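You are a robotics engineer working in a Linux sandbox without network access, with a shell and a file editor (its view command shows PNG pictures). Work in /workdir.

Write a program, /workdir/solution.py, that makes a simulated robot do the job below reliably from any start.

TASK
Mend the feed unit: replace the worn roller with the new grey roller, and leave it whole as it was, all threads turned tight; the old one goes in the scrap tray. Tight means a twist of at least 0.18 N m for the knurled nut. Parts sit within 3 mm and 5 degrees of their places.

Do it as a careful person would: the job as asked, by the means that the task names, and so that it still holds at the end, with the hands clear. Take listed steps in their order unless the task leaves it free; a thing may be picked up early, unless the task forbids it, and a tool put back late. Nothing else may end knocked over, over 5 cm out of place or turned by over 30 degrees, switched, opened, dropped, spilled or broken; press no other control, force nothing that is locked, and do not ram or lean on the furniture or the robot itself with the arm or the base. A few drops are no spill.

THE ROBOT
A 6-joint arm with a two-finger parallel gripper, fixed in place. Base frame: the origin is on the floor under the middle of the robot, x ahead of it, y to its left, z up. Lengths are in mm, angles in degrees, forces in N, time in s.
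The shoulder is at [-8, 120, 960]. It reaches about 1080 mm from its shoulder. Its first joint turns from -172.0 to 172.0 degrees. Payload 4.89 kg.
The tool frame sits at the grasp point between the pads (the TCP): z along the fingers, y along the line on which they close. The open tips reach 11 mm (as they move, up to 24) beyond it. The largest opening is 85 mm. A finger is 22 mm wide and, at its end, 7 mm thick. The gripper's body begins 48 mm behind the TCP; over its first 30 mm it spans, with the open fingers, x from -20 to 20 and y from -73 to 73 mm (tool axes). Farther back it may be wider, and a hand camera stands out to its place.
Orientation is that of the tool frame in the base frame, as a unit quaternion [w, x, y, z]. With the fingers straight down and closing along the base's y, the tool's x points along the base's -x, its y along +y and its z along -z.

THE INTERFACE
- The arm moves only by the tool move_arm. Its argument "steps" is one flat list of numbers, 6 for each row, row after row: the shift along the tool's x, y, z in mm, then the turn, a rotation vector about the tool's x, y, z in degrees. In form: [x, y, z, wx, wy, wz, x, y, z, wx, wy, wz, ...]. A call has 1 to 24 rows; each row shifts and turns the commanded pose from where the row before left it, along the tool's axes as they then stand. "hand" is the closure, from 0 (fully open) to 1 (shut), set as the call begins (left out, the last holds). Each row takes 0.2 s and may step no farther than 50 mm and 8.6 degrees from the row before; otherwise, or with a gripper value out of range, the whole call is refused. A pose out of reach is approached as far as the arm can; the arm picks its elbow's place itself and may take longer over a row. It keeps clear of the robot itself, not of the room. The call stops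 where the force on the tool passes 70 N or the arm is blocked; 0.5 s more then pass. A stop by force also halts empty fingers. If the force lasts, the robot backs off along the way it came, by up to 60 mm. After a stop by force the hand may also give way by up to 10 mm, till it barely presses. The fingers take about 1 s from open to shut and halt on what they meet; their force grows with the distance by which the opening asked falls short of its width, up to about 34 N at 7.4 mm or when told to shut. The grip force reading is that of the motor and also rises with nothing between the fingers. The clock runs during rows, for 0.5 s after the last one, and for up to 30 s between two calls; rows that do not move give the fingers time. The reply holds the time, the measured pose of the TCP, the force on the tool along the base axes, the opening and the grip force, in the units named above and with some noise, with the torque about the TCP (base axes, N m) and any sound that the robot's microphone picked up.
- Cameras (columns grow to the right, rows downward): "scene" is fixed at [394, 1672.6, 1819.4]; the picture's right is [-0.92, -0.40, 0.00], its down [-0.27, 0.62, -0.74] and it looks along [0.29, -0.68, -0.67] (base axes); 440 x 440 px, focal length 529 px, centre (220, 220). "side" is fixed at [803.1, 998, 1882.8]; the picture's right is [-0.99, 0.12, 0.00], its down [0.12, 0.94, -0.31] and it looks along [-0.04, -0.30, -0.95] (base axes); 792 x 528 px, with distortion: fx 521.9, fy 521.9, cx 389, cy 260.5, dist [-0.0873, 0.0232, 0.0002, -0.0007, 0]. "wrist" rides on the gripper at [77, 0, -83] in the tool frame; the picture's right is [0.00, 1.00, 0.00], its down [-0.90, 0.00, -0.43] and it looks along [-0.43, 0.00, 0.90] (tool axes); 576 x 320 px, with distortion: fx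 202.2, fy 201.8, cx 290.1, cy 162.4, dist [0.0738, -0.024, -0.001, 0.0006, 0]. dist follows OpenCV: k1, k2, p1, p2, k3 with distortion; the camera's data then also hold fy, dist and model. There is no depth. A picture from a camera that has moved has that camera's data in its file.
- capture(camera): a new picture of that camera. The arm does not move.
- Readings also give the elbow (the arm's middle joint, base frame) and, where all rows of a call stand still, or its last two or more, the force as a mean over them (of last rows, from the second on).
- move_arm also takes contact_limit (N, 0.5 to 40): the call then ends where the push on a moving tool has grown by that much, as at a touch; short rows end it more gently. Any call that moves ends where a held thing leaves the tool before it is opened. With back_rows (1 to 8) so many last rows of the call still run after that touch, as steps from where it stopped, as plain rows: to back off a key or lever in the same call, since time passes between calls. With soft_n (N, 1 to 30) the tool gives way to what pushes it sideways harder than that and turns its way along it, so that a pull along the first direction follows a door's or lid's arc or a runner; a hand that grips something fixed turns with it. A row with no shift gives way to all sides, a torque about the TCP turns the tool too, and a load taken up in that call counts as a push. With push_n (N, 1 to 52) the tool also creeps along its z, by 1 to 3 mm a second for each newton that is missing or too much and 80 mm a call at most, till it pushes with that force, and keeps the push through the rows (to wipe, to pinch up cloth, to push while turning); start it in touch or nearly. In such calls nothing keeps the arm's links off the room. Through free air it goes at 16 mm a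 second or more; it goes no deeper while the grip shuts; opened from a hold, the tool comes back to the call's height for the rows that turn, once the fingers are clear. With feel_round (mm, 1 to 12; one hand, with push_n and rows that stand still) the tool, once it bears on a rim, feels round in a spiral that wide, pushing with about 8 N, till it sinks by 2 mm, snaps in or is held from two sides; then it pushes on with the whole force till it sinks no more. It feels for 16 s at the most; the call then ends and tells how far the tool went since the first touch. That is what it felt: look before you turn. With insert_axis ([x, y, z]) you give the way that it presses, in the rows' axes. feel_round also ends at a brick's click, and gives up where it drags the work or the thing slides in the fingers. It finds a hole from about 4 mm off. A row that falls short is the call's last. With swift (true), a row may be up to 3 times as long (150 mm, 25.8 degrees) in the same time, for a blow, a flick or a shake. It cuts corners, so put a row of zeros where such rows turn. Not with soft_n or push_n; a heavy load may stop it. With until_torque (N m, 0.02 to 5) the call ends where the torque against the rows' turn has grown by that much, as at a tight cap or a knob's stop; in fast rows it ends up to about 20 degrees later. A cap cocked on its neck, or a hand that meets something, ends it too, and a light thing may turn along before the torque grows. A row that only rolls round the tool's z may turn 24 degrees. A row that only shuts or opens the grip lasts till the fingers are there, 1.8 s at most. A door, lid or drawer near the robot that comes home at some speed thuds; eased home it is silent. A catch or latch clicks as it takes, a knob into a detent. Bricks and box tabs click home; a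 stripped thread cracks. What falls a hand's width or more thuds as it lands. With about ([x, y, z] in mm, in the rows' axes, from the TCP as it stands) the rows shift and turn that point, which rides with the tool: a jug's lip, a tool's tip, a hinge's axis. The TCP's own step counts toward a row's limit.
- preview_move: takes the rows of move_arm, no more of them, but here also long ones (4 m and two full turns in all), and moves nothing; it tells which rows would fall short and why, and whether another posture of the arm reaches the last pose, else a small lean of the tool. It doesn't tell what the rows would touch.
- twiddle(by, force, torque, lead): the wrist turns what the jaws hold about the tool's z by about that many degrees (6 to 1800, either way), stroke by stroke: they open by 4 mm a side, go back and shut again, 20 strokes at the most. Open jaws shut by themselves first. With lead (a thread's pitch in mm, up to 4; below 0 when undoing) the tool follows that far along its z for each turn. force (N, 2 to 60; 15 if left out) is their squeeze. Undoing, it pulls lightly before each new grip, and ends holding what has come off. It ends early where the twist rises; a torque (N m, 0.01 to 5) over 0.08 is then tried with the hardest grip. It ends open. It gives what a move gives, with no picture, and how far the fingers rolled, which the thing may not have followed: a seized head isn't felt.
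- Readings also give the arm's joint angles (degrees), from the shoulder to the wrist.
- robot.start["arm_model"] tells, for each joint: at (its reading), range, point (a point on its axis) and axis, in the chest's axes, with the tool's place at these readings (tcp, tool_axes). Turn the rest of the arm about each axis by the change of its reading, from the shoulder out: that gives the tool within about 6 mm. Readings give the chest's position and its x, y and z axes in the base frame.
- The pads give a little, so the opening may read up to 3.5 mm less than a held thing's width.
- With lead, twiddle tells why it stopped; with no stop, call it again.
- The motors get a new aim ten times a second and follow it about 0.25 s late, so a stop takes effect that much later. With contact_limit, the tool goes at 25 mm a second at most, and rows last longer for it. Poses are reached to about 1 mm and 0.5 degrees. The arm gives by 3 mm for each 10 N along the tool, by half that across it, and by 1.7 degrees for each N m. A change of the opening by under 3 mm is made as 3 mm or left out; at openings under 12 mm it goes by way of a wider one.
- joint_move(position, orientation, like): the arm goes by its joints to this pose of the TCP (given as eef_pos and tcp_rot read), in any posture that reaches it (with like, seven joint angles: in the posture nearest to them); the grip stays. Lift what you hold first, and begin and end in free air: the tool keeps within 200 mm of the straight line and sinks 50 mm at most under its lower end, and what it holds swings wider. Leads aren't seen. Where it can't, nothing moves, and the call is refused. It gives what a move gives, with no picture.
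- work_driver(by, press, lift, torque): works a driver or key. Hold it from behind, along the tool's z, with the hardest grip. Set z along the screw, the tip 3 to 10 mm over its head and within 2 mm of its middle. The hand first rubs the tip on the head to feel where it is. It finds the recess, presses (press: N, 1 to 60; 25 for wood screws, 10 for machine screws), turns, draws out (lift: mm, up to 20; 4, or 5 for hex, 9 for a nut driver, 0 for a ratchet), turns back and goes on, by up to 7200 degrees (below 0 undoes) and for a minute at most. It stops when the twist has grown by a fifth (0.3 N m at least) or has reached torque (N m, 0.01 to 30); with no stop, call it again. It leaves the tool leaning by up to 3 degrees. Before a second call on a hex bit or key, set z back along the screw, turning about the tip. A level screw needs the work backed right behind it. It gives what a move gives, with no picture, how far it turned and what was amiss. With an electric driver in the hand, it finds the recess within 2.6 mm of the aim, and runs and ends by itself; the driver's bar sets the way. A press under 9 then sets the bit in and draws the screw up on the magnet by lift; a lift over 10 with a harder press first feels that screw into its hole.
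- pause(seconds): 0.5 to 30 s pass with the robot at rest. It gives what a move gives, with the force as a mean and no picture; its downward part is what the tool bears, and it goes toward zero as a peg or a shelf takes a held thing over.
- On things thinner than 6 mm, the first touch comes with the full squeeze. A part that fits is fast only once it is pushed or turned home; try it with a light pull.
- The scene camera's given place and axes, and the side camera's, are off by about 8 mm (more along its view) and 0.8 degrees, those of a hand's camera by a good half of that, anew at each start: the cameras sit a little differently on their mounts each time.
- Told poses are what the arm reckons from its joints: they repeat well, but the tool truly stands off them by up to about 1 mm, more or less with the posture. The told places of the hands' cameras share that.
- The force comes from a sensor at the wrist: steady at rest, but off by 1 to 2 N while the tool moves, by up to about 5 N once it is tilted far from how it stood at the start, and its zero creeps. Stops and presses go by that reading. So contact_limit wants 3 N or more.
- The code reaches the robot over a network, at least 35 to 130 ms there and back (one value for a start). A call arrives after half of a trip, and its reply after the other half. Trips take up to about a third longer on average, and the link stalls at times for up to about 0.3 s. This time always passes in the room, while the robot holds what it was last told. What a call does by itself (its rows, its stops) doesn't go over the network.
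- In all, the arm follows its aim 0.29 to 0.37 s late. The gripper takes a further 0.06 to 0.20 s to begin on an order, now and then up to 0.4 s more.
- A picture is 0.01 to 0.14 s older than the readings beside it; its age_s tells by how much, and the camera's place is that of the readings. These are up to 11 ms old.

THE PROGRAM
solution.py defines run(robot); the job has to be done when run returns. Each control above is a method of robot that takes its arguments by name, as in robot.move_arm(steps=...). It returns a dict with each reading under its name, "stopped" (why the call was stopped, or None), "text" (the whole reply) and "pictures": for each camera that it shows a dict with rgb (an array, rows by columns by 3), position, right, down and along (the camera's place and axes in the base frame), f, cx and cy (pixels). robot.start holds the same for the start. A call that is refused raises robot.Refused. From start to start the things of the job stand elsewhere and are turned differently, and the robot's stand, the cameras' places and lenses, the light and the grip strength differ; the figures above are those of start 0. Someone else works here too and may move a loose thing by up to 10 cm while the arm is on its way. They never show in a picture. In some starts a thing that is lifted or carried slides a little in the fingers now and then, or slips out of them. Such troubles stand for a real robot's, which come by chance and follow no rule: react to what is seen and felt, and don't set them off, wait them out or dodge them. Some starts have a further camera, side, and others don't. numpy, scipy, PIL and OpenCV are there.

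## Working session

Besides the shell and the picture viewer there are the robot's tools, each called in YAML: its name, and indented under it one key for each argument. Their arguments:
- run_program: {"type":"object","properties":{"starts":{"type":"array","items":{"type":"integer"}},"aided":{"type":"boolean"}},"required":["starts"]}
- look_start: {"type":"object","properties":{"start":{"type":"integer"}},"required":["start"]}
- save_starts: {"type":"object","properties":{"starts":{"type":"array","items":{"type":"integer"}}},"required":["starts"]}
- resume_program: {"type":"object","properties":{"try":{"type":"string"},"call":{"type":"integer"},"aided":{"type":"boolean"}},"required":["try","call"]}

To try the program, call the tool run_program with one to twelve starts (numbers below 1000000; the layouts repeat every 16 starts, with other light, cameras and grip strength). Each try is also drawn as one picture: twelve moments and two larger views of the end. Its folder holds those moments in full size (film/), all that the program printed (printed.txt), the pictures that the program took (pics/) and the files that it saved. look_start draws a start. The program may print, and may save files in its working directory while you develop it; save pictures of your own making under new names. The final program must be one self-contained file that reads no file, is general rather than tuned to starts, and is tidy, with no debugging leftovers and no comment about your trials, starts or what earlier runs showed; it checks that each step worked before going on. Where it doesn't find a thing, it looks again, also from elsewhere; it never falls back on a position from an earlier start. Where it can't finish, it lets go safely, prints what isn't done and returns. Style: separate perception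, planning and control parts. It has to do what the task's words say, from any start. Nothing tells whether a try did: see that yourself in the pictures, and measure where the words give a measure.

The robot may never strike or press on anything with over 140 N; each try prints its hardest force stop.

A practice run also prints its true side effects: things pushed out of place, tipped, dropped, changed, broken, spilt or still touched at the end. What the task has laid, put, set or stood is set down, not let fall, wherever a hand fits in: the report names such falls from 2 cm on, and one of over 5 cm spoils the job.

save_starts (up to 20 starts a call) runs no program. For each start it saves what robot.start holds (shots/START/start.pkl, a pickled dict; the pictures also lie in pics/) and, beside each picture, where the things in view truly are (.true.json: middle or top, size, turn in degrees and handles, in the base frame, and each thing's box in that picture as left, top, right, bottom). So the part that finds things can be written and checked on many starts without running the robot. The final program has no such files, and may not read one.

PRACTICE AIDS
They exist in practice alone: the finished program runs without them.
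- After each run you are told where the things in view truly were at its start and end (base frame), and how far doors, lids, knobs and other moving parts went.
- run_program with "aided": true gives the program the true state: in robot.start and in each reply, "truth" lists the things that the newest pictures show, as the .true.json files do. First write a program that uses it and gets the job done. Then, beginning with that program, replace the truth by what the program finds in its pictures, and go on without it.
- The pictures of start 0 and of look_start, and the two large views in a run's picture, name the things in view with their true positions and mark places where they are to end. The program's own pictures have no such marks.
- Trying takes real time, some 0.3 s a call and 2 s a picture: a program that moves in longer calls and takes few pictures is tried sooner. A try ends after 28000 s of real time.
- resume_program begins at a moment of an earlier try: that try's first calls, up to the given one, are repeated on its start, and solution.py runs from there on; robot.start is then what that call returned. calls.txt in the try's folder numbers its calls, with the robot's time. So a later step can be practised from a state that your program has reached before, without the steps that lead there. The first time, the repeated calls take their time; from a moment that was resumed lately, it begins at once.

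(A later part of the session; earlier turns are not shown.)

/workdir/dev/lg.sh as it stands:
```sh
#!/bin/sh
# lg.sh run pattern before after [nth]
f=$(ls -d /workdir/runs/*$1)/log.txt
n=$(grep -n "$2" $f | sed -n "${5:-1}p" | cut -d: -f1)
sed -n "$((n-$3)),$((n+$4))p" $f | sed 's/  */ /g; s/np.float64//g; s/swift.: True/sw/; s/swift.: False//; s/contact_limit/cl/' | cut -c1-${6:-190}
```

run_program:
  starts: [32,33,36,37,39,41,42,43]
  aided: true

```text
start 32: the program ran to its end; ended at 636 s after 296 calls; force stops 0; side effects: none; picture: runs/019_start32/film.png
truly, at the start (base frame, mm): feed unit middle [581.0, 523.0, 831.0], turned -49.0 degrees; drive gear middle [581.0, 523.0, 807.0], turned -49.0 degrees; grey roller middle [726.0, 470.0, 800.0], turned 150.0 degrees; bridge plate middle [581.0, 523.0, 869.0], turned -49.0 degrees; knurled nut middle [547.0, 563.0, 881.0], turned -49.0 degrees; knurled nut middle [615.0, 484.0, 881.0], turned -49.0 degrees; worn roller middle [581.0, 523.0, 832.0], turned -49.0 degrees; scrap top [837.0, 369.0, 784.0], turned -60.0 degrees; feed unit leaflet middle [359.0, 768.0, 913.0], turned -47.0 degrees
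truly, at the end (base frame, mm): feed unit middle [581.0, 523.0, 831.0], turned -49.0 degrees; drive gear middle [581.0, 523.0, 807.0], turned -49.0 degrees; grey roller middle [726.0, 470.0, 800.0], turned 150.0 degrees; bridge plate middle [581.0, 523.0, 869.0], turned -49.0 degrees; knurled nut middle [1021.0, 595.0, 793.0], turned -20.0 degrees; knurled nut middle [664.0, 594.0, 787.0], turned 133.0 degrees; worn roller middle [581.0, 523.0, 832.0], turned -49.0 degrees; scrap top [837.0, 369.0, 784.0], turned -60.0 degrees; feed unit leaflet middle [352.0, 796.0, 913.0], turned -41.0 degrees; foot lift lever middle [789.0, 870.0, 1037.0], turned to -0.0 degrees (shut 0.0, open 60.0); brown leather middle [485.0, 878.0, 784.0], turned to -0.0 degrees (shut 0.0, open 80.0); chestnut trial strip middle [590.0, 838.0, 781.0], turned -49.0 degrees; brown leather middle [749.0, 848.0, 879.0], turned to 0.6 degrees (shut 0.0, open 80.0)
truly, parts that move: foot lift lever turns from 0 (shut) to 60 (open) degrees: -0 at the start, -0 to -0 on the way, -0 at the end; brown leather turns from 0 (shut) to 80 (open) degrees: 0.6 at the start, -0 to 0.6 on the way, 0.6 at the end; thickness dial turns from -60 (shut) to 120 (open) degrees: 0 at the start, 0 to 0 on the way, 0 at the end; presser foot slides from 0 (shut) to 8 (open) mm: 0.4 at the start, 0.4 to 0.4 on the way, 0.4 at the end; small knurled knob turns from -180 (shut) to 180 (open) degrees: 0 at the start, 0 to 0 on the way, 0 at the end; skiver switch turns from 9 (shut) to -9 (open) degrees: 9 at the start, 9 to 9 on the way, 9 at the end; spindle feed knob turns from -180 (shut) to 180 (open) degrees: 0 at the start, 0 to 0 on the way, 0 at the end; wide knurled knob turns from -180 (shut) to 180 (open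) degrees: 0 at the start, 0 to 0 on the way, 0 at the end
Trying again: dropped on purpose
Trying again: the hand didn't get to its place
Trying again: the hand didn't get to its place
Trying again: the hand didn't get to its place
Stopped, since the hand didn't get to its place. Not done: the worn roller is not in the tray; a grey roller is not fitted; a knurled nut is not fitted.
sim 636 real 741 cpu 92 calls 296

start 33: the program ran to its end; ended at 1395 s after 708 calls; force stops 0; side effects: none; picture: runs/019_start33/film.png
truly, at the start (base frame, mm): feed unit middle [486.0, 500.0, 831.0], turned -12.0 degrees; drive gear middle [486.0, 500.0, 807.0], turned -12.0 degrees; grey roller middle [606.0, 444.0, 800.0], turned 124.0 degrees; bridge plate middle [486.0, 500.0, 869.0], turned -12.0 degrees; knurled nut middle [435.0, 511.0, 881.0], turned -12.0 degrees; knurled nut middle [537.0, 489.0, 881.0], turned -12.0 degrees; worn roller middle [486.0, 500.0, 832.0], turned -12.0 degrees; scrap top [720.0, 290.0, 784.0], turned -35.0 degrees
truly, at the end (base frame, mm): feed unit middle [486.0, 499.0, 831.0], turned -12.0 degrees; drive gear middle [486.0, 500.0, 807.0], turned -12.0 degrees; grey roller middle [487.0, 500.0, 832.0], turned 161.0 degrees; bridge plate middle [486.0, 499.0, 869.0], turned -12.0 degrees; knurled nut middle [435.0, 511.0, 881.0], turned 93.0 degrees; knurled nut middle [537.0, 488.0, 881.0], turned 135.0 degrees; worn roller middle [720.0, 289.0, 804.0], turned 43.0 degrees; scrap top [720.0, 290.0, 784.0], turned -35.0 degrees; scrap tray middle [720.0, 290.0, 794.0], turned -35.0 degrees; speed dial middle [887.0, 429.0, 834.0], turned to -45.0 degrees (shut -45.0, open 45.0); skiver switch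 middle [852.0, 466.0, 831.0], turned to 9.0 degrees (shut 9.0, open -9.0); bench brush middle [984.0, 244.0, 798.0], turned -45.0 degrees; chestnut leather offcut middle [778.0, 566.0, 781.0], turned -95.0 degrees; burnishing wheel middle [1052.0, 405.0, 875.0], turned to 0.0 degrees (shut 0.0, open 360.0); burnisher switch middle [1057.0, 279.0, 817.0], turned to 9.0 degrees (shut 9.0, open -9.0); hand wheel middle [933.0, 622.0, 846.0], turned to 0.0 degrees (shut 0.0, open 360.0)
truly, parts that move: foot lift lever turns from 0 (shut) to 60 (open) degrees: -0 at the start, -0 to -0 on the way, -0 at the end; brown leather turns from 0 (shut) to 80 (open) degrees: 0.6 at the start, 0.6 to 0.6 on the way, 0.6 at the end; brown leather turns from 0 (shut) to 80 (open) degrees: 0.6 at the start, 0.6 to 0.6 on the way, 0.6 at the end; thickness dial turns from -60 (shut) to 120 (open) degrees: 0 at the start, 0 to 0 on the way, 0 at the end; presser foot slides from 0 (shut) to 8 (open) mm: 0.4 at the start, 0.4 to 0.4 on the way, 0.4 at the end; small knurled knob turns from -180 (shut) to 180 (open) degrees: 0 at the start, 0 to 0 on the way, 0 at the end; brown leather turns from 0 (shut) to 80 (open) degrees: -0.5 at the start, -0.5 to -0.5 on the way, -0.5 at the end; skiver switch turns from 9 (shut) to -9 (open) degrees: 9 at the start, 9 to 9 on the way, 9 at the end
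Trying again: dropped on purpose
Trying again: dropped on purpose
Trying again: dropped on purpose
Trying again: the brass bush is not where it was
Trying again: the fingers met something on the way down
Trying again: the knurled nut is not where it was
Trying again: dropped on purpose
Done: the grey roller is in, both nuts are tight and the worn roller is in the tray.
sim 1395 real 1567 cpu 210 calls 708

start 36: the program ran to its end; ended at 1236 s after 618 calls; force stops 0; side effects: none; picture: runs/019_start36/film.png
truly, at the start (base frame, mm): feed unit middle [593.0, 500.0, 831.0], turned -31.0 degrees; drive gear middle [593.0, 500.0, 807.0], turned -31.0 degrees; grey roller middle [656.0, 396.0, 800.0], turned 123.0 degrees; bridge plate middle [593.0, 500.0, 869.0], turned -31.0 degrees; knurled nut middle [548.0, 527.0, 881.0], turned -31.0 degrees; knurled nut middle [637.0, 473.0, 881.0], turned -31.0 degrees; worn roller middle [593.0, 500.0, 832.0], turned -31.0 degrees; scrap top [775.0, 231.0, 784.0], turned -26.0 degrees; feed unit leaflet middle [339.0, 680.0, 913.0], turned -46.0 degrees; tan leather offcut middle [640.0, 682.0, 781.0], turned -15.0 degrees; chestnut trial strip middle [555.0, 732.0, 781.0], turned -49.0 degrees; foot lift lever middle [754.0, 764.0, 1037.0], turned to -0.0 degrees (shut 0.0, open 60.0); brown leather middle [713.0, 742.0, 879.0], turned to 0.6 degrees (shut 0.0, open 80.0); brown leather middle [450.0, 772.0, 784.0], turned to -0.0 degrees (shut 0.0, open 80.0)
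truly, at the end (base frame, mm): feed unit middle [593.0, 500.0, 831.0], turned -31.0 degrees; drive gear middle [592.0, 500.0, 807.0], turned -31.0 degrees; grey roller middle [592.0, 499.0, 832.0], turned 142.0 degrees; brass bush middle [593.0, 500.0, 858.0], turned -13.0 degrees; bridge plate middle [592.0, 500.0, 869.0], turned -31.0 degrees; knurled nut middle [657.0, 595.0, 787.0], turned 54.0 degrees; knurled nut middle [675.0, 575.0, 787.0], turned 9.0 degrees; worn roller middle [775.0, 231.0, 804.0], turned -76.0 degrees; scrap top [775.0, 231.0, 784.0], turned -26.0 degrees; brown leather middle [713.0, 742.0, 879.0], turned to 0.6 degrees (shut 0.0, open 80.0); roller tilt knob middle [662.0, 765.0, 829.0], turned to 0.0 degrees (shut -180.0, open 180.0); chestnut trial strip middle [558.0, 736.0, 781.0], turned -48.0 degrees; foot lift lever middle [754.0, 764.0, 1037.0], turned to -0.0 degrees (shut 0.0, open 60.0); tan leather pocket middle [733.0, 762.0, 892.0], turned -45.0 degrees; tan leather pocket middle [474.0, 798.0, 784.0], turned -40.0 degrees; brown leather middle [454.0, 775.0, 784.0], turned to -0.0 degrees (shut 0.0, open 80.0)
truly, parts that move: foot lift lever turns from 0 (shut) to 60 (open) degrees: -0 at the start, -0 to -0 on the way, -0 at the end; brown leather turns from 0 (shut) to 80 (open) degrees: 0.6 at the start, 0.6 to 0.6 on the way, 0.6 at the end; brown leather turns from 0 (shut) to 80 (open) degrees: -0 at the start, -0 to -0 on the way, -0 at the end; thickness dial turns from -60 (shut) to 120 (open) degrees: 0 at the start, 0 to 0 on the way, 0 at the end; presser foot slides from 0 (shut) to 8 (open) mm: 0.4 at the start, 0.4 to 0.4 on the way, 0.4 at the end; small knurled knob turns from -180 (shut) to 180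 (open) degrees: 0 at the start, 0 to 0 on the way, 0 at the end; brown leather turns from 0 (shut) to 80 (open) degrees: -0.5 at the start, -0.5 to -0.5 on the way, -0.5 at the end; brown leather turns from 0 (shut) to 80 (open) degrees: 0.6 at the start, 0.6 to 0.6 on the way, 0.6 at the end
Trying again: dropped on purpose
Trying again: dropped on purpose
Trying again: dropped on purpose
Trying again: dropped on purpose
Trying again: the fingers missed the knurled nut
Trying again: the fingers missed the knurled nut
Trying again: the fingers missed the knurled nut
Trying again: the fingers missed the knurled nut
Trying again: the fingers missed the knurled nut
Stopped, since the knurled nut was not found. Not done: a knurled nut is not fitted.
sim 1236 real 1365 cpu 328 calls 618

start 37: the program ran to its end; ended at 560 s after 308 calls; force stops 0; side effects: skiver switch was changed; picture: runs/019_start37/film.png
truly, at the start (base frame, mm): feed unit middle [633.0, 657.0, 831.0], turned 20.0 degrees; drive gear middle [633.0, 657.0, 807.0], turned 20.0 degrees; grey roller middle [674.0, 548.0, 800.0], turned 126.0 degrees; bridge plate middle [633.0, 657.0, 869.0], turned 20.0 degrees; knurled nut middle [584.0, 639.0, 881.0], turned 20.0 degrees; knurled nut middle [681.0, 675.0, 881.0], turned 20.0 degrees; worn roller middle [633.0, 657.0, 832.0], turned 20.0 degrees; scrap top [774.0, 342.0, 784.0], turned -54.0 degrees
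truly, at the end (base frame, mm): feed unit middle [615.0, 638.0, 831.0], turned 22.0 degrees; drive gear middle [616.0, 639.0, 807.0], turned 22.0 degrees; grey roller middle [616.0, 639.0, 832.0], turned 53.0 degrees; brass bush middle [867.0, 550.0, 791.0], turned 12.0 degrees; bridge plate middle [507.0, 700.0, 784.0], turned 30.0 degrees; knurled nut middle [592.0, 507.0, 787.0], turned -152.0 degrees; knurled nut middle [473.0, 615.0, 787.0], turned -151.0 degrees; worn roller middle [774.0, 342.0, 804.0], turned 15.0 degrees; scrap top [775.0, 342.0, 784.0], turned -54.0 degrees; speed dial middle [922.0, 464.0, 834.0], turned to -45.0 degrees (shut -45.0, open 45.0); skiver switch middle [888.0, 502.0, 831.0], turned to -9.0 degrees (shut 9.0, open -9.0); burnishing wheel middle [1087.0, 440.0, 875.0], turned to 0.0 degrees (shut 0.0, open 360.0); scrap tray middle [775.0, 342.0, 794.0], turned -54.0 degrees; chestnut leather offcut middle [813.0, 601.0, 781.0], turned -95.0 degrees; hand wheel middle [969.0, 658.0, 846.0], turned to 0.0 degrees (shut 0.0, open 360.0); burnisher switch middle [1092.0, 314.0, 817.0], turned to 9.0 degrees (shut 9.0, open -9.0)
truly, parts that move: foot lift lever turns from 0 (shut) to 60 (open) degrees: -0 at the start, -0 to -0 on the way, -0 at the end; brown leather turns from 0 (shut) to 80 (open) degrees: 0.6 at the start, -0 to 0.6 on the way, 0.6 at the end; thickness dial turns from -60 (shut) to 120 (open) degrees: 0 at the start, 0 to 0 on the way, 0 at the end; presser foot slides from 0 (shut) to 8 (open) mm: 0.4 at the start, 0.4 to 0.4 on the way, 0.4 at the end; small knurled knob turns from -180 (shut) to 180 (open) degrees: 0 at the start, 0 to 0 on the way, 0 at the end; wide knurled knob turns from -180 (shut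) to 180 (open) degrees: 0 at the start, 0 to 0 on the way, 0 at the end; spindle feed knob turns from -180 (shut) to 180 (open) degrees: 0 at the start, 0 to 0 on the way, 0 at the end; brown leather turns from 0 (shut) to 80 (open) degrees: 0.6 at the start, 0.6 to 0.6 on the way, 0.6 at the end
Trying again: dropped on purpose
Trying again: dropped on purpose
Trying again: the hand didn't get to its place
Trying again: the hand didn't get to its place
Trying again: the hand didn't get to its place
Stopped, since the hand didn't get to its place. Not done: a brass bush is not fitted; a bridge plate is not fitted; a knurled nut is not fitted.
sim 560 real 629 cpu 41 calls 308

start 39: the program ran to its end; ended at 1550 s after 832 calls; force stops 0; side effects: none; picture: runs/019_start39/film.png
truly, at the start (base frame, mm): feed unit middle [838.0, -195.0, 831.0], turned -54.0 degrees; drive gear middle [838.0, -195.0, 807.0], turned -54.0 degrees; grey roller middle [698.0, -326.0, 800.0], turned 80.0 degrees; bridge plate middle [838.0, -195.0, 869.0], turned -54.0 degrees; knurled nut middle [807.0, -153.0, 881.0], turned -54.0 degrees; knurled nut middle [868.0, -237.0, 881.0], turned -54.0 degrees; worn roller middle [838.0, -195.0, 832.0], turned -54.0 degrees; scrap top [668.0, -477.0, 784.0], turned -72.0 degrees; feed unit leaflet middle [679.0, 116.0, 913.0], turned -90.0 degrees
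truly, at the end (base frame, mm): feed unit middle [838.0, -196.0, 831.0], turned -54.0 degrees; drive gear middle [838.0, -196.0, 807.0], turned -54.0 degrees; grey roller middle [838.0, -195.0, 832.0], turned 36.0 degrees; bridge plate middle [838.0, -196.0, 869.0], turned -54.0 degrees; knurled nut middle [808.0, -153.0, 881.0], turned 0.0 degrees; knurled nut middle [868.0, -238.0, 881.0], turned 123.0 degrees; worn roller middle [668.0, -479.0, 804.0], turned -4.0 degrees; scrap top [668.0, -477.0, 784.0], turned -72.0 degrees; scrap tray middle [668.0, -477.0, 794.0], turned -72.0 degrees; skiver switch middle [882.0, -473.0, 831.0], turned to 9.0 degrees (shut 9.0, open -9.0); speed dial middle [880.0, -524.0, 834.0], turned to -45.0 degrees (shut -45.0, open 45.0); chestnut leather offcut middle [900.0, -350.0, 781.0], turned -140.0 degrees; bench brush middle [819.0, -723.0, 798.0], turned -90.0 degrees; burnishing wheel middle [980.0, -658.0, 875.0], turned to 0.0 degrees (shut 0.0, open 360.0); burnisher switch middle [895.0, -750.0, 817.0], turned to 9.0 degrees (shut 9.0, open -9.0); spindle feed knob middle [957.0, -255.0, 808.0], turned to 0.0 degrees (shut -180.0, open 180.0)
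truly, parts that move: foot lift lever turns from 0 (shut) to 60 (open) degrees: -0 at the start, -0 to -0 on the way, -0 at the end; brown leather turns from 0 (shut) to 80 (open) degrees: 0.6 at the start, 0.6 to 0.6 on the way, 0.6 at the end; thickness dial turns from -60 (shut) to 120 (open) degrees: 0 at the start, 0 to 0 on the way, 0 at the end; presser foot slides from 0 (shut) to 8 (open) mm: 0.4 at the start, 0.4 to 0.4 on the way, 0.4 at the end; brown leather turns from 0 (shut) to 80 (open) degrees: 0.6 at the start, 0.6 to 0.6 on the way, 0.6 at the end; brown leather turns from 0 (shut) to 80 (open) degrees: -0.5 at the start, -0.5 to -0.5 on the way, -0.5 at the end; emery roller turns from 0 (shut) to 360 (open) degrees: 0 at the start, 0 to 0 on the way, 0 at the end; wide knurled knob turns from -180 (shut) to 180 (open) degrees: 0 at the start, 0 to 0 on the way, 0 at the end
Trying again: dropped on purpose
Trying again: dropped on purpose
Trying again: dropped on purpose
Trying again: it slipped out of the fingers
Trying again: the brass bush is not where it was
Trying again: it slipped out of the fingers
Trying again: it slipped out of the fingers
Trying again: dropped on purpose
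Trying again: the knurled nut is not where it was
Done: the grey roller is in, both nuts are tight and the worn roller is in the tray.
sim 1550 real 1649 cpu 243 calls 832

start 41: the program ran to its end; ended at 504 s after 280 calls; force stops 0; side effects: none; picture: runs/019_start41/film.png
truly, at the start (base frame, mm): feed unit middle [702.0, 474.0, 831.0], turned -115.0 degrees; drive gear middle [702.0, 474.0, 807.0], turned -115.0 degrees; grey roller middle [753.0, 381.0, 800.0], turned 131.0 degrees; brass bush middle [702.0, 474.0, 858.0], turned -115.0 degrees; bridge plate middle [702.0, 474.0, 869.0], turned -115.0 degrees; knurled nut middle [724.0, 521.0, 881.0], turned -115.0 degrees; knurled nut middle [680.0, 427.0, 881.0], turned -115.0 degrees; worn roller middle [702.0, 474.0, 832.0], turned -115.0 degrees; scrap top [822.0, 244.0, 784.0], turned -71.0 degrees; feed unit leaflet middle [342.0, 684.0, 913.0], turned -46.0 degrees
truly, at the end (base frame, mm): feed unit middle [702.0, 474.0, 831.0], turned -115.0 degrees; drive gear middle [702.0, 474.0, 807.0], turned -115.0 degrees; grey roller middle [702.0, 474.0, 832.0], turned 76.0 degrees; brass bush middle [841.0, 560.0, 791.0], turned -137.0 degrees; bridge plate middle [582.0, 391.0, 784.0], turned -90.0 degrees; knurled nut middle [655.0, 342.0, 787.0], turned 65.0 degrees; knurled nut middle [594.0, 498.0, 787.0], turned 72.0 degrees; worn roller middle [821.0, 244.0, 804.0], turned -145.0 degrees; scrap top [822.0, 244.0, 784.0], turned -71.0 degrees; spindle feed knob middle [857.0, 567.0, 808.0], turned to 0.0 degrees (shut -180.0, open 180.0); wide knurled knob middle [820.0, 611.0, 813.0], turned to 0.0 degrees (shut -180.0, open 180.0); foot lift lever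 middle [789.0, 728.0, 1037.0], turned to -0.0 degrees (shut 0.0, open 60.0); brown leather middle [749.0, 707.0, 879.0], turned to 0.6 degrees (shut 0.0, open 80.0); small knurled knob middle [754.0, 689.0, 839.0], turned to 0.0 degrees (shut -180.0, open 180.0); presser foot middle [837.0, 734.0, 952.0], slid to 0.4 (shut 0.0, open 8.0); tan leather pocket middle [768.0, 727.0, 892.0], turned -45.0 degrees
truly, parts that move: foot lift lever turns from 0 (shut) to 60 (open) degrees: -0 at the start, -0 to -0 on the way, -0 at the end; thickness dial turns from -60 (shut) to 120 (open) degrees: 0 at the start, 0 to 0 on the way, 0 at the end; brown leather turns from 0 (shut) to 80 (open) degrees: 0.6 at the start, 0.6 to 0.6 on the way, 0.6 at the end; presser foot slides from 0 (shut) to 8 (open) mm: 0.4 at the start, 0.4 to 0.4 on the way, 0.4 at the end; small knurled knob turns from -180 (shut) to 180 (open) degrees: 0 at the start, 0 to 0 on the way, 0 at the end; brown leather turns from 0 (shut) to 80 (open) degrees: -0.5 at the start, -0.5 to -0.5 on the way, -0.5 at the end; wide knurled knob turns from -180 (shut) to 180 (open) degrees: 0 at the start, 0 to 0 on the way, 0 at the end; brown leather turns from 0 (shut) to 80 (open) degrees: 0.6 at the start, -0 to 0.6 on the way, 0.6 at the end
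Trying again: dropped on purpose
Trying again: dropped on purpose
Stopped, since the brass bush is out of reach. Not done: a brass bush is not fitted; a bridge plate is not fitted; a knurled nut is not fitted.
sim 504 real 577 cpu 36 calls 280

start 42: the program ran to its end; ended at 1344 s after 736 calls; force stops 0; side effects: none; picture: runs/019_start42/film.png
truly, at the start (base frame, mm): feed unit middle [635.0, 582.0, 831.0], turned -26.0 degrees; drive gear middle [635.0, 582.0, 807.0], turned -26.0 degrees; grey roller middle [769.0, 475.0, 800.0], turned 119.0 degrees; brass bush middle [635.0, 582.0, 858.0], turned -26.0 degrees; bridge plate middle [635.0, 582.0, 869.0], turned -26.0 degrees; knurled nut middle [589.0, 605.0, 881.0], turned -26.0 degrees; knurled nut middle [682.0, 559.0, 881.0], turned -26.0 degrees; worn roller middle [635.0, 582.0, 832.0], turned -26.0 degrees; scrap top [803.0, 333.0, 784.0], turned -55.0 degrees
truly, at the end (base frame, mm): feed unit middle [634.0, 579.0, 831.0], turned -27.0 degrees; drive gear middle [634.0, 579.0, 807.0], turned -27.0 degrees; grey roller middle [634.0, 579.0, 832.0], turned -177.0 degrees; brass bush middle [634.0, 579.0, 858.0], turned 40.0 degrees; bridge plate middle [634.0, 579.0, 869.0], turned -27.0 degrees; knurled nut middle [588.0, 603.0, 881.0], turned -72.0 degrees; knurled nut middle [680.0, 555.0, 881.0], turned -30.0 degrees; worn roller middle [804.0, 333.0, 804.0], turned -11.0 degrees; scrap top [803.0, 333.0, 784.0], turned -55.0 degrees; scrap tray middle [803.0, 333.0, 794.0], turned -55.0 degrees; skiver switch middle [993.0, 466.0, 831.0], turned to 9.0 degrees (shut 9.0, open -9.0); speed dial middle [1028.0, 429.0, 834.0], turned to -45.0 degrees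 (shut -45.0, open 45.0); chestnut leather offcut middle [919.0, 566.0, 781.0], turned -95.0 degrees; spindle feed knob middle [893.0, 674.0, 808.0], turned to 0.0 degrees (shut -180.0, open 180.0); bench brush middle [1126.0, 244.0, 798.0], turned -45.0 degrees; burnishing wheel middle [1193.0, 405.0, 875.0], turned to 0.0 degrees (shut 0.0, open 360.0)
truly, parts that move: foot lift lever turns from 0 (shut) to 60 (open) degrees: -0 at the start, -0 to -0 on the way, -0 at the end; brown leather turns from 0 (shut) to 80 (open) degrees: 0.6 at the start, 0.6 to 0.6 on the way, 0.6 at the end; thickness dial turns from -60 (shut) to 120 (open) degrees: 0 at the start, 0 to 0 on the way, 0 at the end; small knurled knob turns from -180 (shut) to 180 (open) degrees: 0 at the start, 0 to 0 on the way, 0 at the end; presser foot slides from 0 (shut) to 8 (open) mm: 0.4 at the start, 0.4 to 0.4 on the way, 0.4 at the end; brown leather turns from 0 (shut) to 80 (open) degrees: -0.5 at the start, -0.5 to -0.5 on the way, -0.5 at the end; brown leather turns from 0 (shut) to 80 (open) degrees: 0.6 at the start, -0 to 0.6 on the way, 0.6 at the end; wide knurled knob turns from -180 (shut) to 180 (open) degrees: 0 at the start, 0 to 0 on the way, 0 at the end
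Trying again: dropped on purpose
Trying again: dropped on purpose
Trying again: dropped on purpose
Trying again: the fingers met something on the way down
Trying again: dropped on purpose
Trying again: the fingers met something on the way down
Trying again: the knurled nut didn't go on
Trying again: the knurled nut didn't go on
Trying again: the knurled nut is not where it was
Trying again: the knurled nut sticks
Trying again: it slipped out of the fingers
Done: the grey roller is in, both nuts are tight and the worn roller is in the tray.
sim 1344 real 1555 cpu 217 calls 736

start 43: the program ran to its end; ended at 1061 s after 622 calls; force stops 0; side effects: none; picture: runs/019_start43/film.png
truly, at the start (base frame, mm): feed unit middle [678.0, 588.0, 831.0], turned -85.0 degrees; drive gear middle [678.0, 588.0, 807.0], turned -85.0 degrees; grey roller middle [835.0, 507.0, 800.0], turned 161.0 degrees; bridge plate middle [678.0, 588.0, 869.0], turned -85.0 degrees; knurled nut middle [674.0, 640.0, 881.0], turned -85.0 degrees; knurled nut middle [682.0, 536.0, 881.0], turned -85.0 degrees; worn roller middle [678.0, 588.0, 832.0], turned -85.0 degrees; scrap top [873.0, 360.0, 784.0], turned -36.0 degrees
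truly, at the end (base frame, mm): feed unit middle [678.0, 588.0, 831.0], turned -86.0 degrees; drive gear middle [678.0, 588.0, 807.0], turned -86.0 degrees; grey roller middle [678.0, 587.0, 832.0], turned 74.0 degrees; brass bush middle [678.0, 588.0, 858.0], turned -171.0 degrees; bridge plate middle [678.0, 588.0, 869.0], turned -85.0 degrees; knurled nut middle [674.0, 640.0, 881.0], turned 42.0 degrees; knurled nut middle [682.0, 536.0, 881.0], turned -94.0 degrees; worn roller middle [874.0, 358.0, 804.0], turned -86.0 degrees; scrap top [873.0, 360.0, 784.0], turned -36.0 degrees; scrap tray middle [873.0, 360.0, 794.0], turned -36.0 degrees; skiver switch middle [1029.0, 501.0, 831.0], turned to 9.0 degrees (shut 9.0, open -9.0); speed dial middle [1063.0, 464.0, 834.0], turned to -45.0 degrees (shut -45.0, open 45.0); chestnut leather offcut middle [955.0, 601.0, 781.0], turned -95.0 degrees; bench brush middle [1161.0, 280.0, 798.0], turned -45.0 degrees; burnishing wheel middle [1229.0, 440.0, 875.0], turned to 0.0 degrees (shut 0.0, open 360.0); spindle feed knob middle [928.0, 709.0, 808.0], turned to 0.0 degrees (shut -180.0, open 180.0)
truly, parts that move: foot lift lever turns from 0 (shut) to 60 (open) degrees: -0 at the start, -0 to -0 on the way, -0 at the end; wide knurled knob turns from -180 (shut) to 180 (open) degrees: 0 at the start, 0 to 0 on the way, 0 at the end; small knurled knob turns from -180 (shut) to 180 (open) degrees: 0 at the start, 0 to 0 on the way, 0 at the end; brown leather turns from 0 (shut) to 80 (open) degrees: 0.6 at the start, 0.6 to 0.6 on the way, 0.6 at the end; spindle feed knob turns from -180 (shut) to 180 (open) degrees: 0 at the start, 0 to 0 on the way, 0 at the end; roller tilt knob turns from -180 (shut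) to 180 (open) degrees: 0 at the start, 0 to 0 on the way, 0 at the end; skiver switch turns from 9 (shut) to -9 (open) degrees: 9 at the start, 9 to 9 on the way, 9 at the end; speed dial turns from -45 (shut) to 45 (open) degrees: -45 at the start, -45 to -45 on the way, -45 at the end
Trying again: dropped on purpose
Trying again: dropped on purpose
Trying again: it slipped out of the fingers
Trying again: dropped on purpose
Trying again: the fingers met something on the way down
Trying again: dropped on purpose
Trying again: the fingers met something on the way down
Done: the grey roller is in, both nuts are tight and the worn roller is in the tray.
sim 1061 real 1152 cpu 70 calls 622
```

```bash
cd /workdir && cat > dev/ev.sh <<'E'
#!/bin/sh
# ev.sh run from to : events between two call numbers
f=$(ls -d /workdir/runs/*$1)/log.txt
awk -v a=$2 -v b=$3 '$1>=a && $1<=b' $f | grep "${4:-^ *[0-9]* *[0-9.]* *\(!!\|! \(travel\|pick\|descend\|drag\|put_on\|lift\|sight\)\|> \(drag\|search\|park\)\|= \(cand\|exam\|plan_grip\|grip\|track \)\|\..* S \)}" | sed 's/  */ /g; s/np.float64//g; s/swift.: True/sw/; s/swift.: False//; s/contact_limit/cl/' | cut -c1-${5:-200}
E
chmod +x dev/ev.sh; grep -n "DROP" runs/019_start32/log.txt runs/019_start37/log.txt runs/019_start41/log.txt runs/019_start36/log.txt; dev/ev.sh 019_start32 150 300 | tail -32
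```

```text
runs/019_start32/log.txt:250: 232  382.9     !! DROP knurled nut [565.1 595.0 919.9 y175.9 t0.0] 6 17
runs/019_start37/log.txt:266: 218  393.2     !! DROP brass bush [598.2 624.0 895.8 y19.2 t0.4] 4 21
runs/019_start37/log.txt:355: 267  474.1     !! DROP grey roller [661.4 567.7 842.9 y20.3 t0.3] 4 16
runs/019_start41/log.txt:250: 206  372.8     !! DROP brass bush [779.2 457.3 822.5 y60.2 t0.0] 11 16
runs/019_start41/log.txt:352: 261  469.4     !! DROP brass bush [722.9 470.7 896.0 y25.0 t0.2] 18 25
runs/019_start36/log.txt:124: 118  199.5     !! DROP knurled nut [710.1 455.0 822.6 y119.7 t0.2] 11 14
runs/019_start36/log.txt:300: 257  424.6     !! DROP bridge plate [579.0 456.6 876.9 y149.1 t0.1] 7 17
runs/019_start36/log.txt:430: 327  544.4     !! DROP brass bush [642.2 457.3 908.2 y143.0 t0.3] 18 28
runs/019_start36/log.txt:580: 414  683.3     !! DROP knurled nut [689.1 463.6 827.4 y-178.1 t0.5] 28 55
 230 379.7 = grip knurled nut was [-0.1 -0.0 19.8 y180.0 t0.1] now [-0.4 -0.2 19.8 y-180.0 t0.1] err [-0.7 0.2 0.5] yaw 39.0 tilt 0 0.74/65
 231 381.1 > park 
 232 382.9 !! DROP knurled nut [565.1 595.0 919.9 y175.9 t0.0] 6 17
 236 389.8 > search knurled nut1
 240 396.1 ! travel Mishap("the hand didn't get to its place")
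 241 398.8 > search knurled nut1
 247 409.8 = candidates knurled nut1 [('0.29', '[505.0 434.0 793.5 y61.7 t90.0]', 'err [-159. -160. 6.5] yaw 133.0 tilt 0'), ('0.27', '[436.0 669.7 793.5 y-40.9 t90.0]', 'err [-228. 75.7 6.5] yaw 133.
 253 445.2 = examine knurled nut1 0.11 [503.2 438.6 793.5 y-34.2 t90.0] up 90 err [-160.8 -155.4 6.5] yaw 133.0 tilt 0 0.11/155 0.06/179 0.06/147 0.03/178 0.10/157 0.07/177 0.15/146 0.12/113 cpu 0.8
 259 466.1 = examine knurled nut1 0.24 [432.4 666.0 793.5 y-59.9 t90.0] up 90 err [-231.6 72. 6.5] yaw 133.0 tilt 0 0.10/74 0.24/72 0.21/84 0.22/84 0.25/67 0.26/67 0.06/89 0.08/62 cpu 0.9
 265 487.4 = candidates knurled nut1 [('0.29', '[953.9 639.8 793.5 y-90.9 t90.0]', 'err [-67.1 44.8 0.5] yaw -20.0 tilt 90'), ('0.26', '[916.8 485.7 793.5 y154.4 t90.0]', 'err [-104.2 -109.3 0.5] yaw 
 271 520.3 = examine knurled nut1 0.00 [953.9 639.8 787.5 y-90.9 t0.0] up 0 err [-67.1 44.8 -5.5] yaw -20.0 tilt 90 0.00/0 0.00/0 0.00/0 0.00/0 0.00/0 0.00/0 0.00/0 cpu 0.1
 277 531.0 = examine knurled nut1 0.23 [923.1 493.5 789.8 y134.8 t80.7] up 81 err [ -97.9 -101.5 -3.2] yaw -20.0 tilt 90 0.04/164 0.23/146 0.16/165 0.18/188 0.22/146 0.13/196 0.10/213 0.15/170 cpu 0.9
 283 562.1 = candidates knurled nut1 [('0.39', '[254.4 877.3 787.5 y0.0 t0.0]', 'err [-409.6 283.3 0.5] yaw 133.0 tilt 0'), ('0.33', '[916.5 485.6 793.5 y148.9 t90.0]', 'err [-104.5 -109.4 0.5] yaw -2
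 289 603.4 = examine knurled nut1 0.19 [255.1 872.2 793.5 y-38.9 t90.0] up 90 err [-408.9 278.2 6.5] yaw 133.0 tilt 0 0.19/93 0.15/99 0.15/68 0.10/106 0.15/105 0.24/96 0.11/102 0.10/83 cpu 0.8
 290 617.1 . 24 {'sw, 'cl': 15.0} [447.0, 708.8, 1049.4] y-48 t1.1 F [0.4, -2.6, 3.6] Mz -0.08 o 85.6 S 11: contact; the commanded pose now lies on the row's line
 290 617.1 ! travel Mishap("the hand didn't get to its place")
 291 619.8 > search knurled nut1
 292 623.1 . 10 {'sw, 'cl': 15.0} [459.1, 700.8, 1049.7] y-49 t0.8 F [0.3, -1.7, 2.8] Mz -0.03 o 85.6 S 3: contact; the commanded pose now lies on the row's line,
 292 623.1 ! travel Mishap("the hand didn't get to its place")
 293 625.6 > search knurled nut1
 294 628.9 . 9 {'sw, 'cl': 15.0} [472.7, 692.3, 1049.5] y-50 t1.1 F [-0.7, -1.4, 1.3] Mz 0.0 o 85.6 S 3: contact; the commanded pose now lies on the row's line,
 294 628.9 ! travel GiveUp("the hand didn't get to its place")
```

```bash
cd /workdir && dev/ev.sh 019_start37 255 310 | tail -22; echo; dev/ev.sh 019_start41 255 310 | tail
```

```text
 281 500.4 = track grey roller True [657.2 574.2 800.2 y0.0 t0.0] err [0.2 1.2 0.2] yaw 121.0 tilt 0 0.77/120 0.77/120 cpu 0.0
 284 504.9 = track grey roller True [657.2 574.1 800.2 y0.0 t0.0] err [0.2 1.1 0.2] yaw 121.0 tilt 0 0.65/187 0.65/187 cpu 0.0
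 286 506.4 = grip grey roller was [-0.0 -0.0 4.6 y0.0 t0.2] now [0.2 0.2 4.6 y-0.0 t0.2] err [-0.2 0.9 0.2] yaw 121.0 tilt 0 0.66/129
 292 516.1 . 19 {'cl': 5.0} [615.2, 638.9, 884.9] y22 t0.2 F [0.6, 1.1, -1.5] Mz 0.02 o 36.0 S 8: contact; the commanded pose now lies on the row's line,
 293 528.0 . 2 {'push_n': 10, 'feel_round': 3.0} [615.6, 639.2, 836.8] y22 t0.1 F [-0.5, 0.0, 1.3] Mz 0.02 o 36.0 S 2: it sank and bears again, or is held from two sides; the
 295 530.1 . 3 {'cl': 5.0} [615.9, 639.1, 837.2] y22 t0.3 F [-0.1, 0.3, -0.8] Mz 0.02 o 36.0 S 3: contact; the commanded pose now lies on the row's line,
 298 533.7 = plan_grip 366 [870.2 534.8 806.7 y101.6 t45.0] 34.0 cpu 0.0
 300 538.8 ! travel Mishap("the hand didn't get to its place")
 300 538.8 ! pick Mishap("the hand didn't get to its place")
 301 540.4 . 10 {'cl': 15.0} [872.3, 511.4, 849.9] y-78 t47.7 F [-1.9, 0.5, 1.2] Mz 0.08 o 34.4 S 5: contact; the commanded pose now lies on the row's line, heard: click
 301 540.4 = plan_grip 513 [870.2 534.8 806.7 y101.6 t45.0] 34.0 cpu 0.0
 302 542.0 . 2 {'sw, 'cl': 15.0} [872.8, 513.0, 849.6] y-78 t47.1 F [-1.2, 0.6, 1.5] Mz 0.12 o 34.4 S 1: contact; the commanded pose now lies on the row's line,
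 302 542.0 ! travel Mishap("the hand didn't get to its place")
 302 542.0 ! pick Mishap("the hand didn't get to its place")
 303 544.7 = plan_grip 663 [870.2 534.8 806.7 y101.6 t45.0] 34.0 cpu 0.0
 304 547.1 . 3 {'sw, 'cl': 15.0} [881.1, 488.7, 857.8] y-77 t46.3 F [-0.6, -0.6, -0.2] Mz 0.01 o 34.0 S 2: contact; the commanded pose now lies on the row's line,
 304 547.1 ! travel Mishap("the hand didn't get to its place")
 304 547.1 ! pick Mishap("the hand didn't get to its place")
 305 549.9 = plan_grip 813 [870.2 534.8 806.7 y101.6 t45.0] 34.0 cpu 0.0
 306 553.3 . 4 {'sw, 'cl': 15.0} [885.0, 480.3, 851.0] y-78 t45.0 F [0.4, -1.5, -0.1] Mz 0.01 o 33.6 S 3: contact; the commanded pose now lies on the row's line,
 306 553.3 ! travel GiveUp("the hand didn't get to its place")
 306 553.3 ! pick GiveUp("the hand didn't get to its place")

 257 462.3 = track brass bush True [780.2 457.2 786.2 y0.0 t0.0] err [0.2 0.2 0.2] yaw -109.0 tilt 0 0.74/85 0.74/85 cpu 0.0
 259 464.1 = grip brass bush was [-0.1 -0.0 19.4 y180.0 t0.1] now [-0.2 0.1 19.4 y-180.0 t0.1] err [0.3 0.3 0.2] yaw -109.0 tilt 0 0.80/60
 261 469.4 !! DROP brass bush [722.9 470.7 896.0 y25.0 t0.2] 18 25
 263 472.4 ! put_on Mishap('dropped on purpose')
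 265 476.6 > search brass bush
 272 487.6 = candidates brass bush [('0.40', '[841.3 559.6 791.2 y34.2 t90.0]', 'err [ 0.3 -0.4 0.2] yaw -137.0 tilt 90')] cpu 1.1
 278 496.7 = examine brass bush 0.38 [841.0 560.5 791.2 y41.8 t90.0] up 90 err [0. 0.5 0.2] yaw -137.0 tilt 90 0.25/154 0.40/159 0.40/159 0.41/160 0.39/158 0.39/160 0.20/149 0.39/160 cpu 0.5
 278 496.7 = plan_grip inf None None cpu 0.0
 278 496.7 ! pick GiveUp('the brass bush is out of reach')
```

```bash
cd /workdir && python dev/p3.py 019_start32 019_start33 019_start36 019_start37 019_start39 019_start41 019_start42 019_start43; dev/lg.sh 019_start32 "didn't get" 9 3 1 170
```

```text
{'name': 'feed unit leaflet', 'centre': [391.0, 841.0, 913.0], 'size': [420.0, 193.0, 265.0], 'yaw': -45.0, 'tilt': 0, 'foot_top_z': [780.0, 1045.0]}
 235 387.2 . 1 {'hand': 0.91} [585.2, 624.9, 940.0] y178 t0.1 F [0.2, -0.2, -0.6] Mz -0.01 o 8.0 
 236 389.8 . 9 {'cl': 15.0} [586.1, 625.3, 984.6] y178 t0.1 F [-0.4, -0.7, -0.9] Mz -0.01 o 8.0 
 236 389.8 > search knurled nut1
 236 389.8 > look_around 
 236 389.8 > travel 
 237 390.9 . 2 {'sw} [585.2, 624.7, 1000.4] y-180 t0.1 F [0.5, -0.2, -0.2] Mz -0.01 o 8.0 
 238 392.8 . 1 {'hand': 0.0} [585.2, 624.7, 1000.7] y-180 t0.1 F [0.4, -0.1, -0.4] Mz -0.01 o 85.2 
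 239 392.8 > travel 
 240 396.1 . 12 {'sw} [584.3, 626.2, 1014.0] y21 t3.0 F [-2.1, -1.4, 22.7] Mz 0.2 o 85.6 
 240 396.1 ! travel Mishap("the hand didn't get to its place")
 240 396.1 ! look_around Mishap("the hand didn't get to its place")
 240 396.1 ! search Mishap("the hand didn't get to its place")
 240 396.1 > recover 
```

View /workdir/dev/v.png

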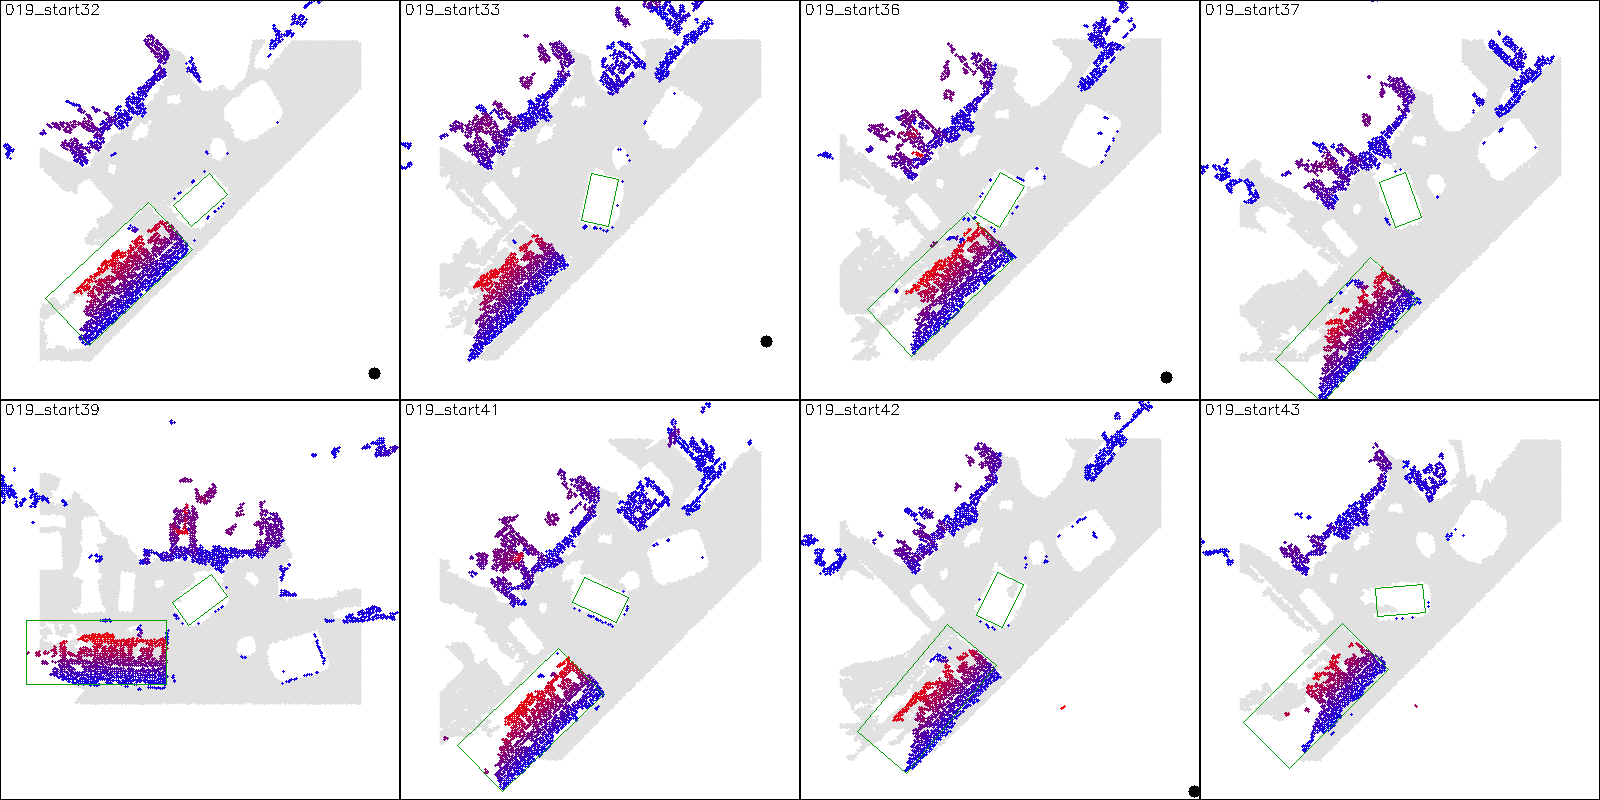

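```bash
cd /workdir && dev/ev.sh 019_start36 410 520 "" 230 | head -50
```

```text
 410 675.4 = track knurled nut-1 True [745.5 454.5 791.3 y0.0 t0.0] err [-0.5 -0.5 4.3] yaw 150.0 tilt 0 0.64/100 0.64/100 cpu 0.0
 412 676.9 = grip knurled nut was [0.4 0.0 14.3 y0.0 t0.2] now [0.5 0.0 14.3 y0.0 t0.2] err [-0.5 -0.5 4.3] yaw 150.0 tilt 0 0.65/71
 414 683.3 !! DROP knurled nut [689.1 463.6 827.4 y-178.1 t0.5] 28 55
 416 686.9 ! put_on Mishap('dropped on purpose')
 418 690.7 > search knurled nut-1
 425 701.2 = candidates knurled nut-1 [('0.62', '[712.1 535.0 791.3 y0.0 t0.0]', 'err [ 0.1 -0. 4.3] yaw 62.0 tilt 180'), ('0.40', '[886.5 389.8 797.3 y-39.6 t90.0]', 'err [ 174.5 -145.2 10.3] yaw 62.0 tilt 180'), ('0.31', '[480.7
 431 725.7 = examine knurled nut-1 0.63 [711.8 535.2 791.3 y0.0 t0.0] up 180 err [-0.2 0.2 4.3] yaw 62.0 tilt 180 0.33/172 0.64/265 0.64/264 0.64/265 0.64/259 0.64/257 0.54/192 0.64/265 cpu 1.0
 431 725.7 = plan_grip 4 [717.3 525.6 810.7 y120.0 t45.0] 38.0 cpu 0.0
 434 730.9 = track knurled nut-1 True [714.0 531.8 791.3 y0.0 t0.0] err [ 2. -3.2 4.3] yaw 62.0 tilt 180 0.21/92 0.61/91 cpu 0.0
 438 734.6 = track knurled nut-1 True [713.8 531.9 791.3 y0.0 t0.0] err [ 1.8 -3.1 4.3] yaw 62.0 tilt 180 0.49/109 0.49/109 cpu 0.0
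 439 736.0 . 1 {'hand': 1.0} [719.7, 522.3, 805.8] y-60 t45.0 F [1.6, 0.2, 1.5] Mz 0.13 o 0.0 S 1: the held thing left the tool; the commanded pose is now
 439 736.0 ! pick Mishap('the fingers missed the knurled nut')
 441 739.6 > search knurled nut-1
 448 749.8 = candidates knurled nut-1 [('0.61', '[700.3 550.0 791.3 y0.0 t0.0]', 'err [-0.7 0. 4.3] yaw 24.0 tilt 180'), ('0.30', '[667.9 750.1 797.3 y7.6 t90.0]', 'err [ 2.9 165.1 10.3] yaw 56.0 tilt 0'), ('0.27', '[886.4 387.7 7
 454 773.2 = examine knurled nut-1 0.63 [700.8 550.2 791.3 y0.0 t0.0] up 180 err [-0.2 0.2 4.3] yaw 24.0 tilt 180 0.30/169 0.65/246 0.64/258 0.65/253 0.64/257 0.64/250 0.56/198 0.65/246 cpu 1.0
 454 773.2 = plan_grip 4 [707.9 541.8 810.7 y130.0 t45.0] 38.0 cpu 0.0
 457 778.1 = track knurled nut-1 True [702.8 547.2 791.3 y0.0 t0.0] err [ 1.8 -2.8 4.3] yaw 24.0 tilt 180 0.22/89 0.62/91 cpu 0.0
 460 781.2 = track knurled nut-1 True [703.0 547.6 791.3 y0.0 t0.0] err [ 2. -2.4 4.3] yaw 24.0 tilt 180 0.51/105 0.51/105 cpu 0.0
 461 782.8 ! pick Mishap('the fingers missed the knurled nut')
 463 786.6 > search knurled nut-1
 470 797.0 = candidates knurled nut-1 [('0.63', '[694.2 557.9 791.3 y0.0 t0.0]', 'err [ 0.2 -0.1 4.3] yaw 23.0 tilt 180'), ('0.31', '[667.3 750.2 797.3 y4.9 t90.0]', 'err [ 2.3 165.2 10.3] yaw 56.0 tilt 0'), ('0.30', '[568.1 527.4
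 476 820.5 = examine knurled nut-1 0.65 [694.2 557.8 791.3 y0.0 t0.0] up 180 err [ 0.2 -0.2 4.3] yaw 23.0 tilt 180 0.30/167 0.67/252 0.66/258 0.66/254 0.66/258 0.66/255 0.54/194 0.67/252 cpu 1.0
 476 820.5 = plan_grip 29 [699.6 553.3 810.7 y140.0 t45.0] 38.0 cpu 0.1
 479 826.0 = track knurled nut-1 True [697.3 555.5 791.3 y0.0 t0.0] err [ 3.3 -2.5 4.3] yaw 23.0 tilt 180 0.20/90 0.58/89 cpu 0.0
 482 828.9 = track knurled nut-1 True [697.4 555.8 791.3 y0.0 t0.0] err [ 3.4 -2.2 4.3] yaw 23.0 tilt 180 0.48/106 0.48/106 cpu 0.0
 483 830.0 . 1 {'hand': 1.0} [703.2, 550.9, 811.4] y-40 t45.1 F [1.7, -0.5, 3.1] Mz 0.05 o 0.0 S 1: the held thing left the tool; the commanded pose is now
 483 830.0 ! pick Mishap('the fingers missed the knurled nut')
 485 834.5 > search knurled nut-1
 492 845.2 = candidates knurled nut-1 [('0.60', '[684.2 566.3 791.3 y0.0 t0.0]', 'err [0.2 0.3 4.3] yaw 23.0 tilt 180'), ('0.33', '[916.0 528.9 797.3 y-1.1 t90.0]', 'err [232. -37.1 10.3] yaw 23.0 tilt 180')] cpu 17.8
 498 870.9 = examine knurled nut-1 0.63 [684.1 566.2 791.3 y0.0 t0.0] up 180 err [0.1 0.2 4.3] yaw 23.0 tilt 180 0.33/153 0.62/243 0.63/244 0.62/244 0.62/244 0.63/242 0.60/167 0.62/243 cpu 1.0
 498 870.9 = plan_grip 38 [689.5 561.7 810.7 y140.0 t45.0] 38.0 cpu 0.2
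 501 876.4 = track knurled nut-1 True [686.9 563.8 791.3 y0.0 t0.0] err [ 2.9 -2.2 4.3] yaw 23.0 tilt 180 0.22/90 0.64/89 cpu 0.0
 504 879.3 = track knurled nut-1 True [686.8 563.6 791.3 y0.0 t0.0] err [ 2.8 -2.4 4.3] yaw 23.0 tilt 180 0.49/106 0.49/106 cpu 0.0
 505 881.1 . 1 {'hand': 1.0} [693.1, 558.5, 814.7] y-40 t44.9 F [1.8, 0.2, 2.4] Mz 0.08 o 0.0 S 1: the held thing left the tool; the commanded pose is now
 505 881.1 ! pick Mishap('the fingers missed the knurled nut')
 507 885.4 > search knurled nut-1
 514 895.8 = candidates knurled nut-1 [('0.59', '[676.9 571.9 791.3 y0.0 t0.0]', 'err [-1.1 -0.1 4.3] yaw 19.0 tilt 180'), ('0.31', '[924.2 531.3 797.3 y-99.6 t90.0]', 'err [246.2 -40.7 10.3] yaw 19.0 tilt 180')] cpu 17.8
 520 921.6 = examine knurled nut-1 0.65 [677.8 571.6 791.3 y0.0 t0.0] up 180 err [-0.2 -0.4 4.3] yaw 19.0 tilt 180 0.26/121 0.65/202 0.66/201 0.65/202 0.66/203 0.65/201 0.60/139 0.65/202 cpu 0.9
 520 921.6 = plan_grip 150 [677.8 571.6 809.8 y130.0 t0.0] 38.0 cpu 0.4
 520 921.6 > drag knurled nut-1
```

```bash
cd /workdir && dev/lg.sh 019_start36 "touch_unit" 3 12 1 200; for f in runs/01[3-9]*/log.txt; do echo -n "$(basename $(dirname $f)) "; grep -m1 "= track_unit" $f | sed 's/.*err \[\([^]]*\)\].*/\1/'; done | awk '{printf "%s:%s  ", $1, $4} END{print ""}'
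```

```text
 48 64.2 > travel 
 49 66.0 . 5 {'sw} [592.9, 500.2, 946.0] y173 t0.2 F [0.0, 0.7, -0.4] Mz 0.01 o 85.2 
 50 66.0 = calibrate [592.7 499.7 784.6 y149.1 t0.0] [0.11, 2.46, -0.61, -0.3, 0.16, 0.11] err [-0.3 -0.3 4.6] yaw -31.0 tilt 0 0.65/3356 cpu 1.3
 50 66.0 > touch_unit 
 50 66.0 > travel 
 51 69.1 . 5 {'sw} [548.3, 526.2, 956.4] y156 t0.0 F [0.4, 0.5, -0.1] Mz 0.01 o 85.2 
 52 71.2 . 1 {'hand': 1.0} [548.3, 526.2, 956.5] y156 t0.0 F [0.4, 0.5, -0.1] Mz 0.01 o 0.0 
 53 75.5 . 24 {'cl': 4.0} [548.0, 526.4, 916.2] y157 t0.3 F [0.1, -0.4, 0.1] Mz 0.0 o 0.0 S 19: contact; the commanded pose now lies on the row's line
 54 77.0 . 4 {'} [548.3, 526.3, 956.0] y156 t0.3 F [-0.1, 0.5, -1.3] Mz -0.01 o 0.0 
 55 77.0 = candidates scrap tray [('0.70', '[774.9 230.2 798.3 y153.7 t0.0]', ''), ('0.28', '[526.5 871.2 798.3 y134.9 t0.0]', '')] cpu 0.8
 55 77.0 = candidates grey roller [('0.78', '[656.1 395.9 804.3 y0.0 t0.0]', 'err [ 0.1 -0.1 4.3] yaw 123.0 tilt 0'), ('0.34', '[536.6 508.4 824.3 y149.1 t90.0]', 'err [-119.4 112.4 24.3] yaw 123.0 ti
 55 77.0 > take_off knurled nut-1
 55 77.0 > draw_unit_near 
 55 77.0 > unscrew knurled nut-1
 55 77.0 > reach_for_nut knurled nut-1
 56 87.3 . 1 {'hand': 0.58} [548.3, 526.4, 955.9] y156 t0.3 F [-0.1, 0.4, -1.4] Mz -0.01 o 36.0 
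013_start16:-0.2  013_start21:0.3  014_start17:0.  015_start24:-0.1  015_start27:-0.3  015_start29:-0.8  015_start32:0.3  015_start36:0.1  016_start33:0.  016_start34:-0.1  016_start35:0.3  016_start41:0.1  016_start42:-1.2  016_start44:0.1  016_start46:-0.2  016_start47:-0.6  017_start33:0.2  017_start34:-0.2  017_start37:0.5  017_start38:0.  017_start39:0.4  017_start41:0.1  017_start42:-1.2  017_start46:-0.3  019_start32:0.5  019_start33:0.3  019_start36:4.3  019_start37:0.2  019_start39:0.3  019_start41:0.2  019_start42:-1.2  019_start43:0.2  
```

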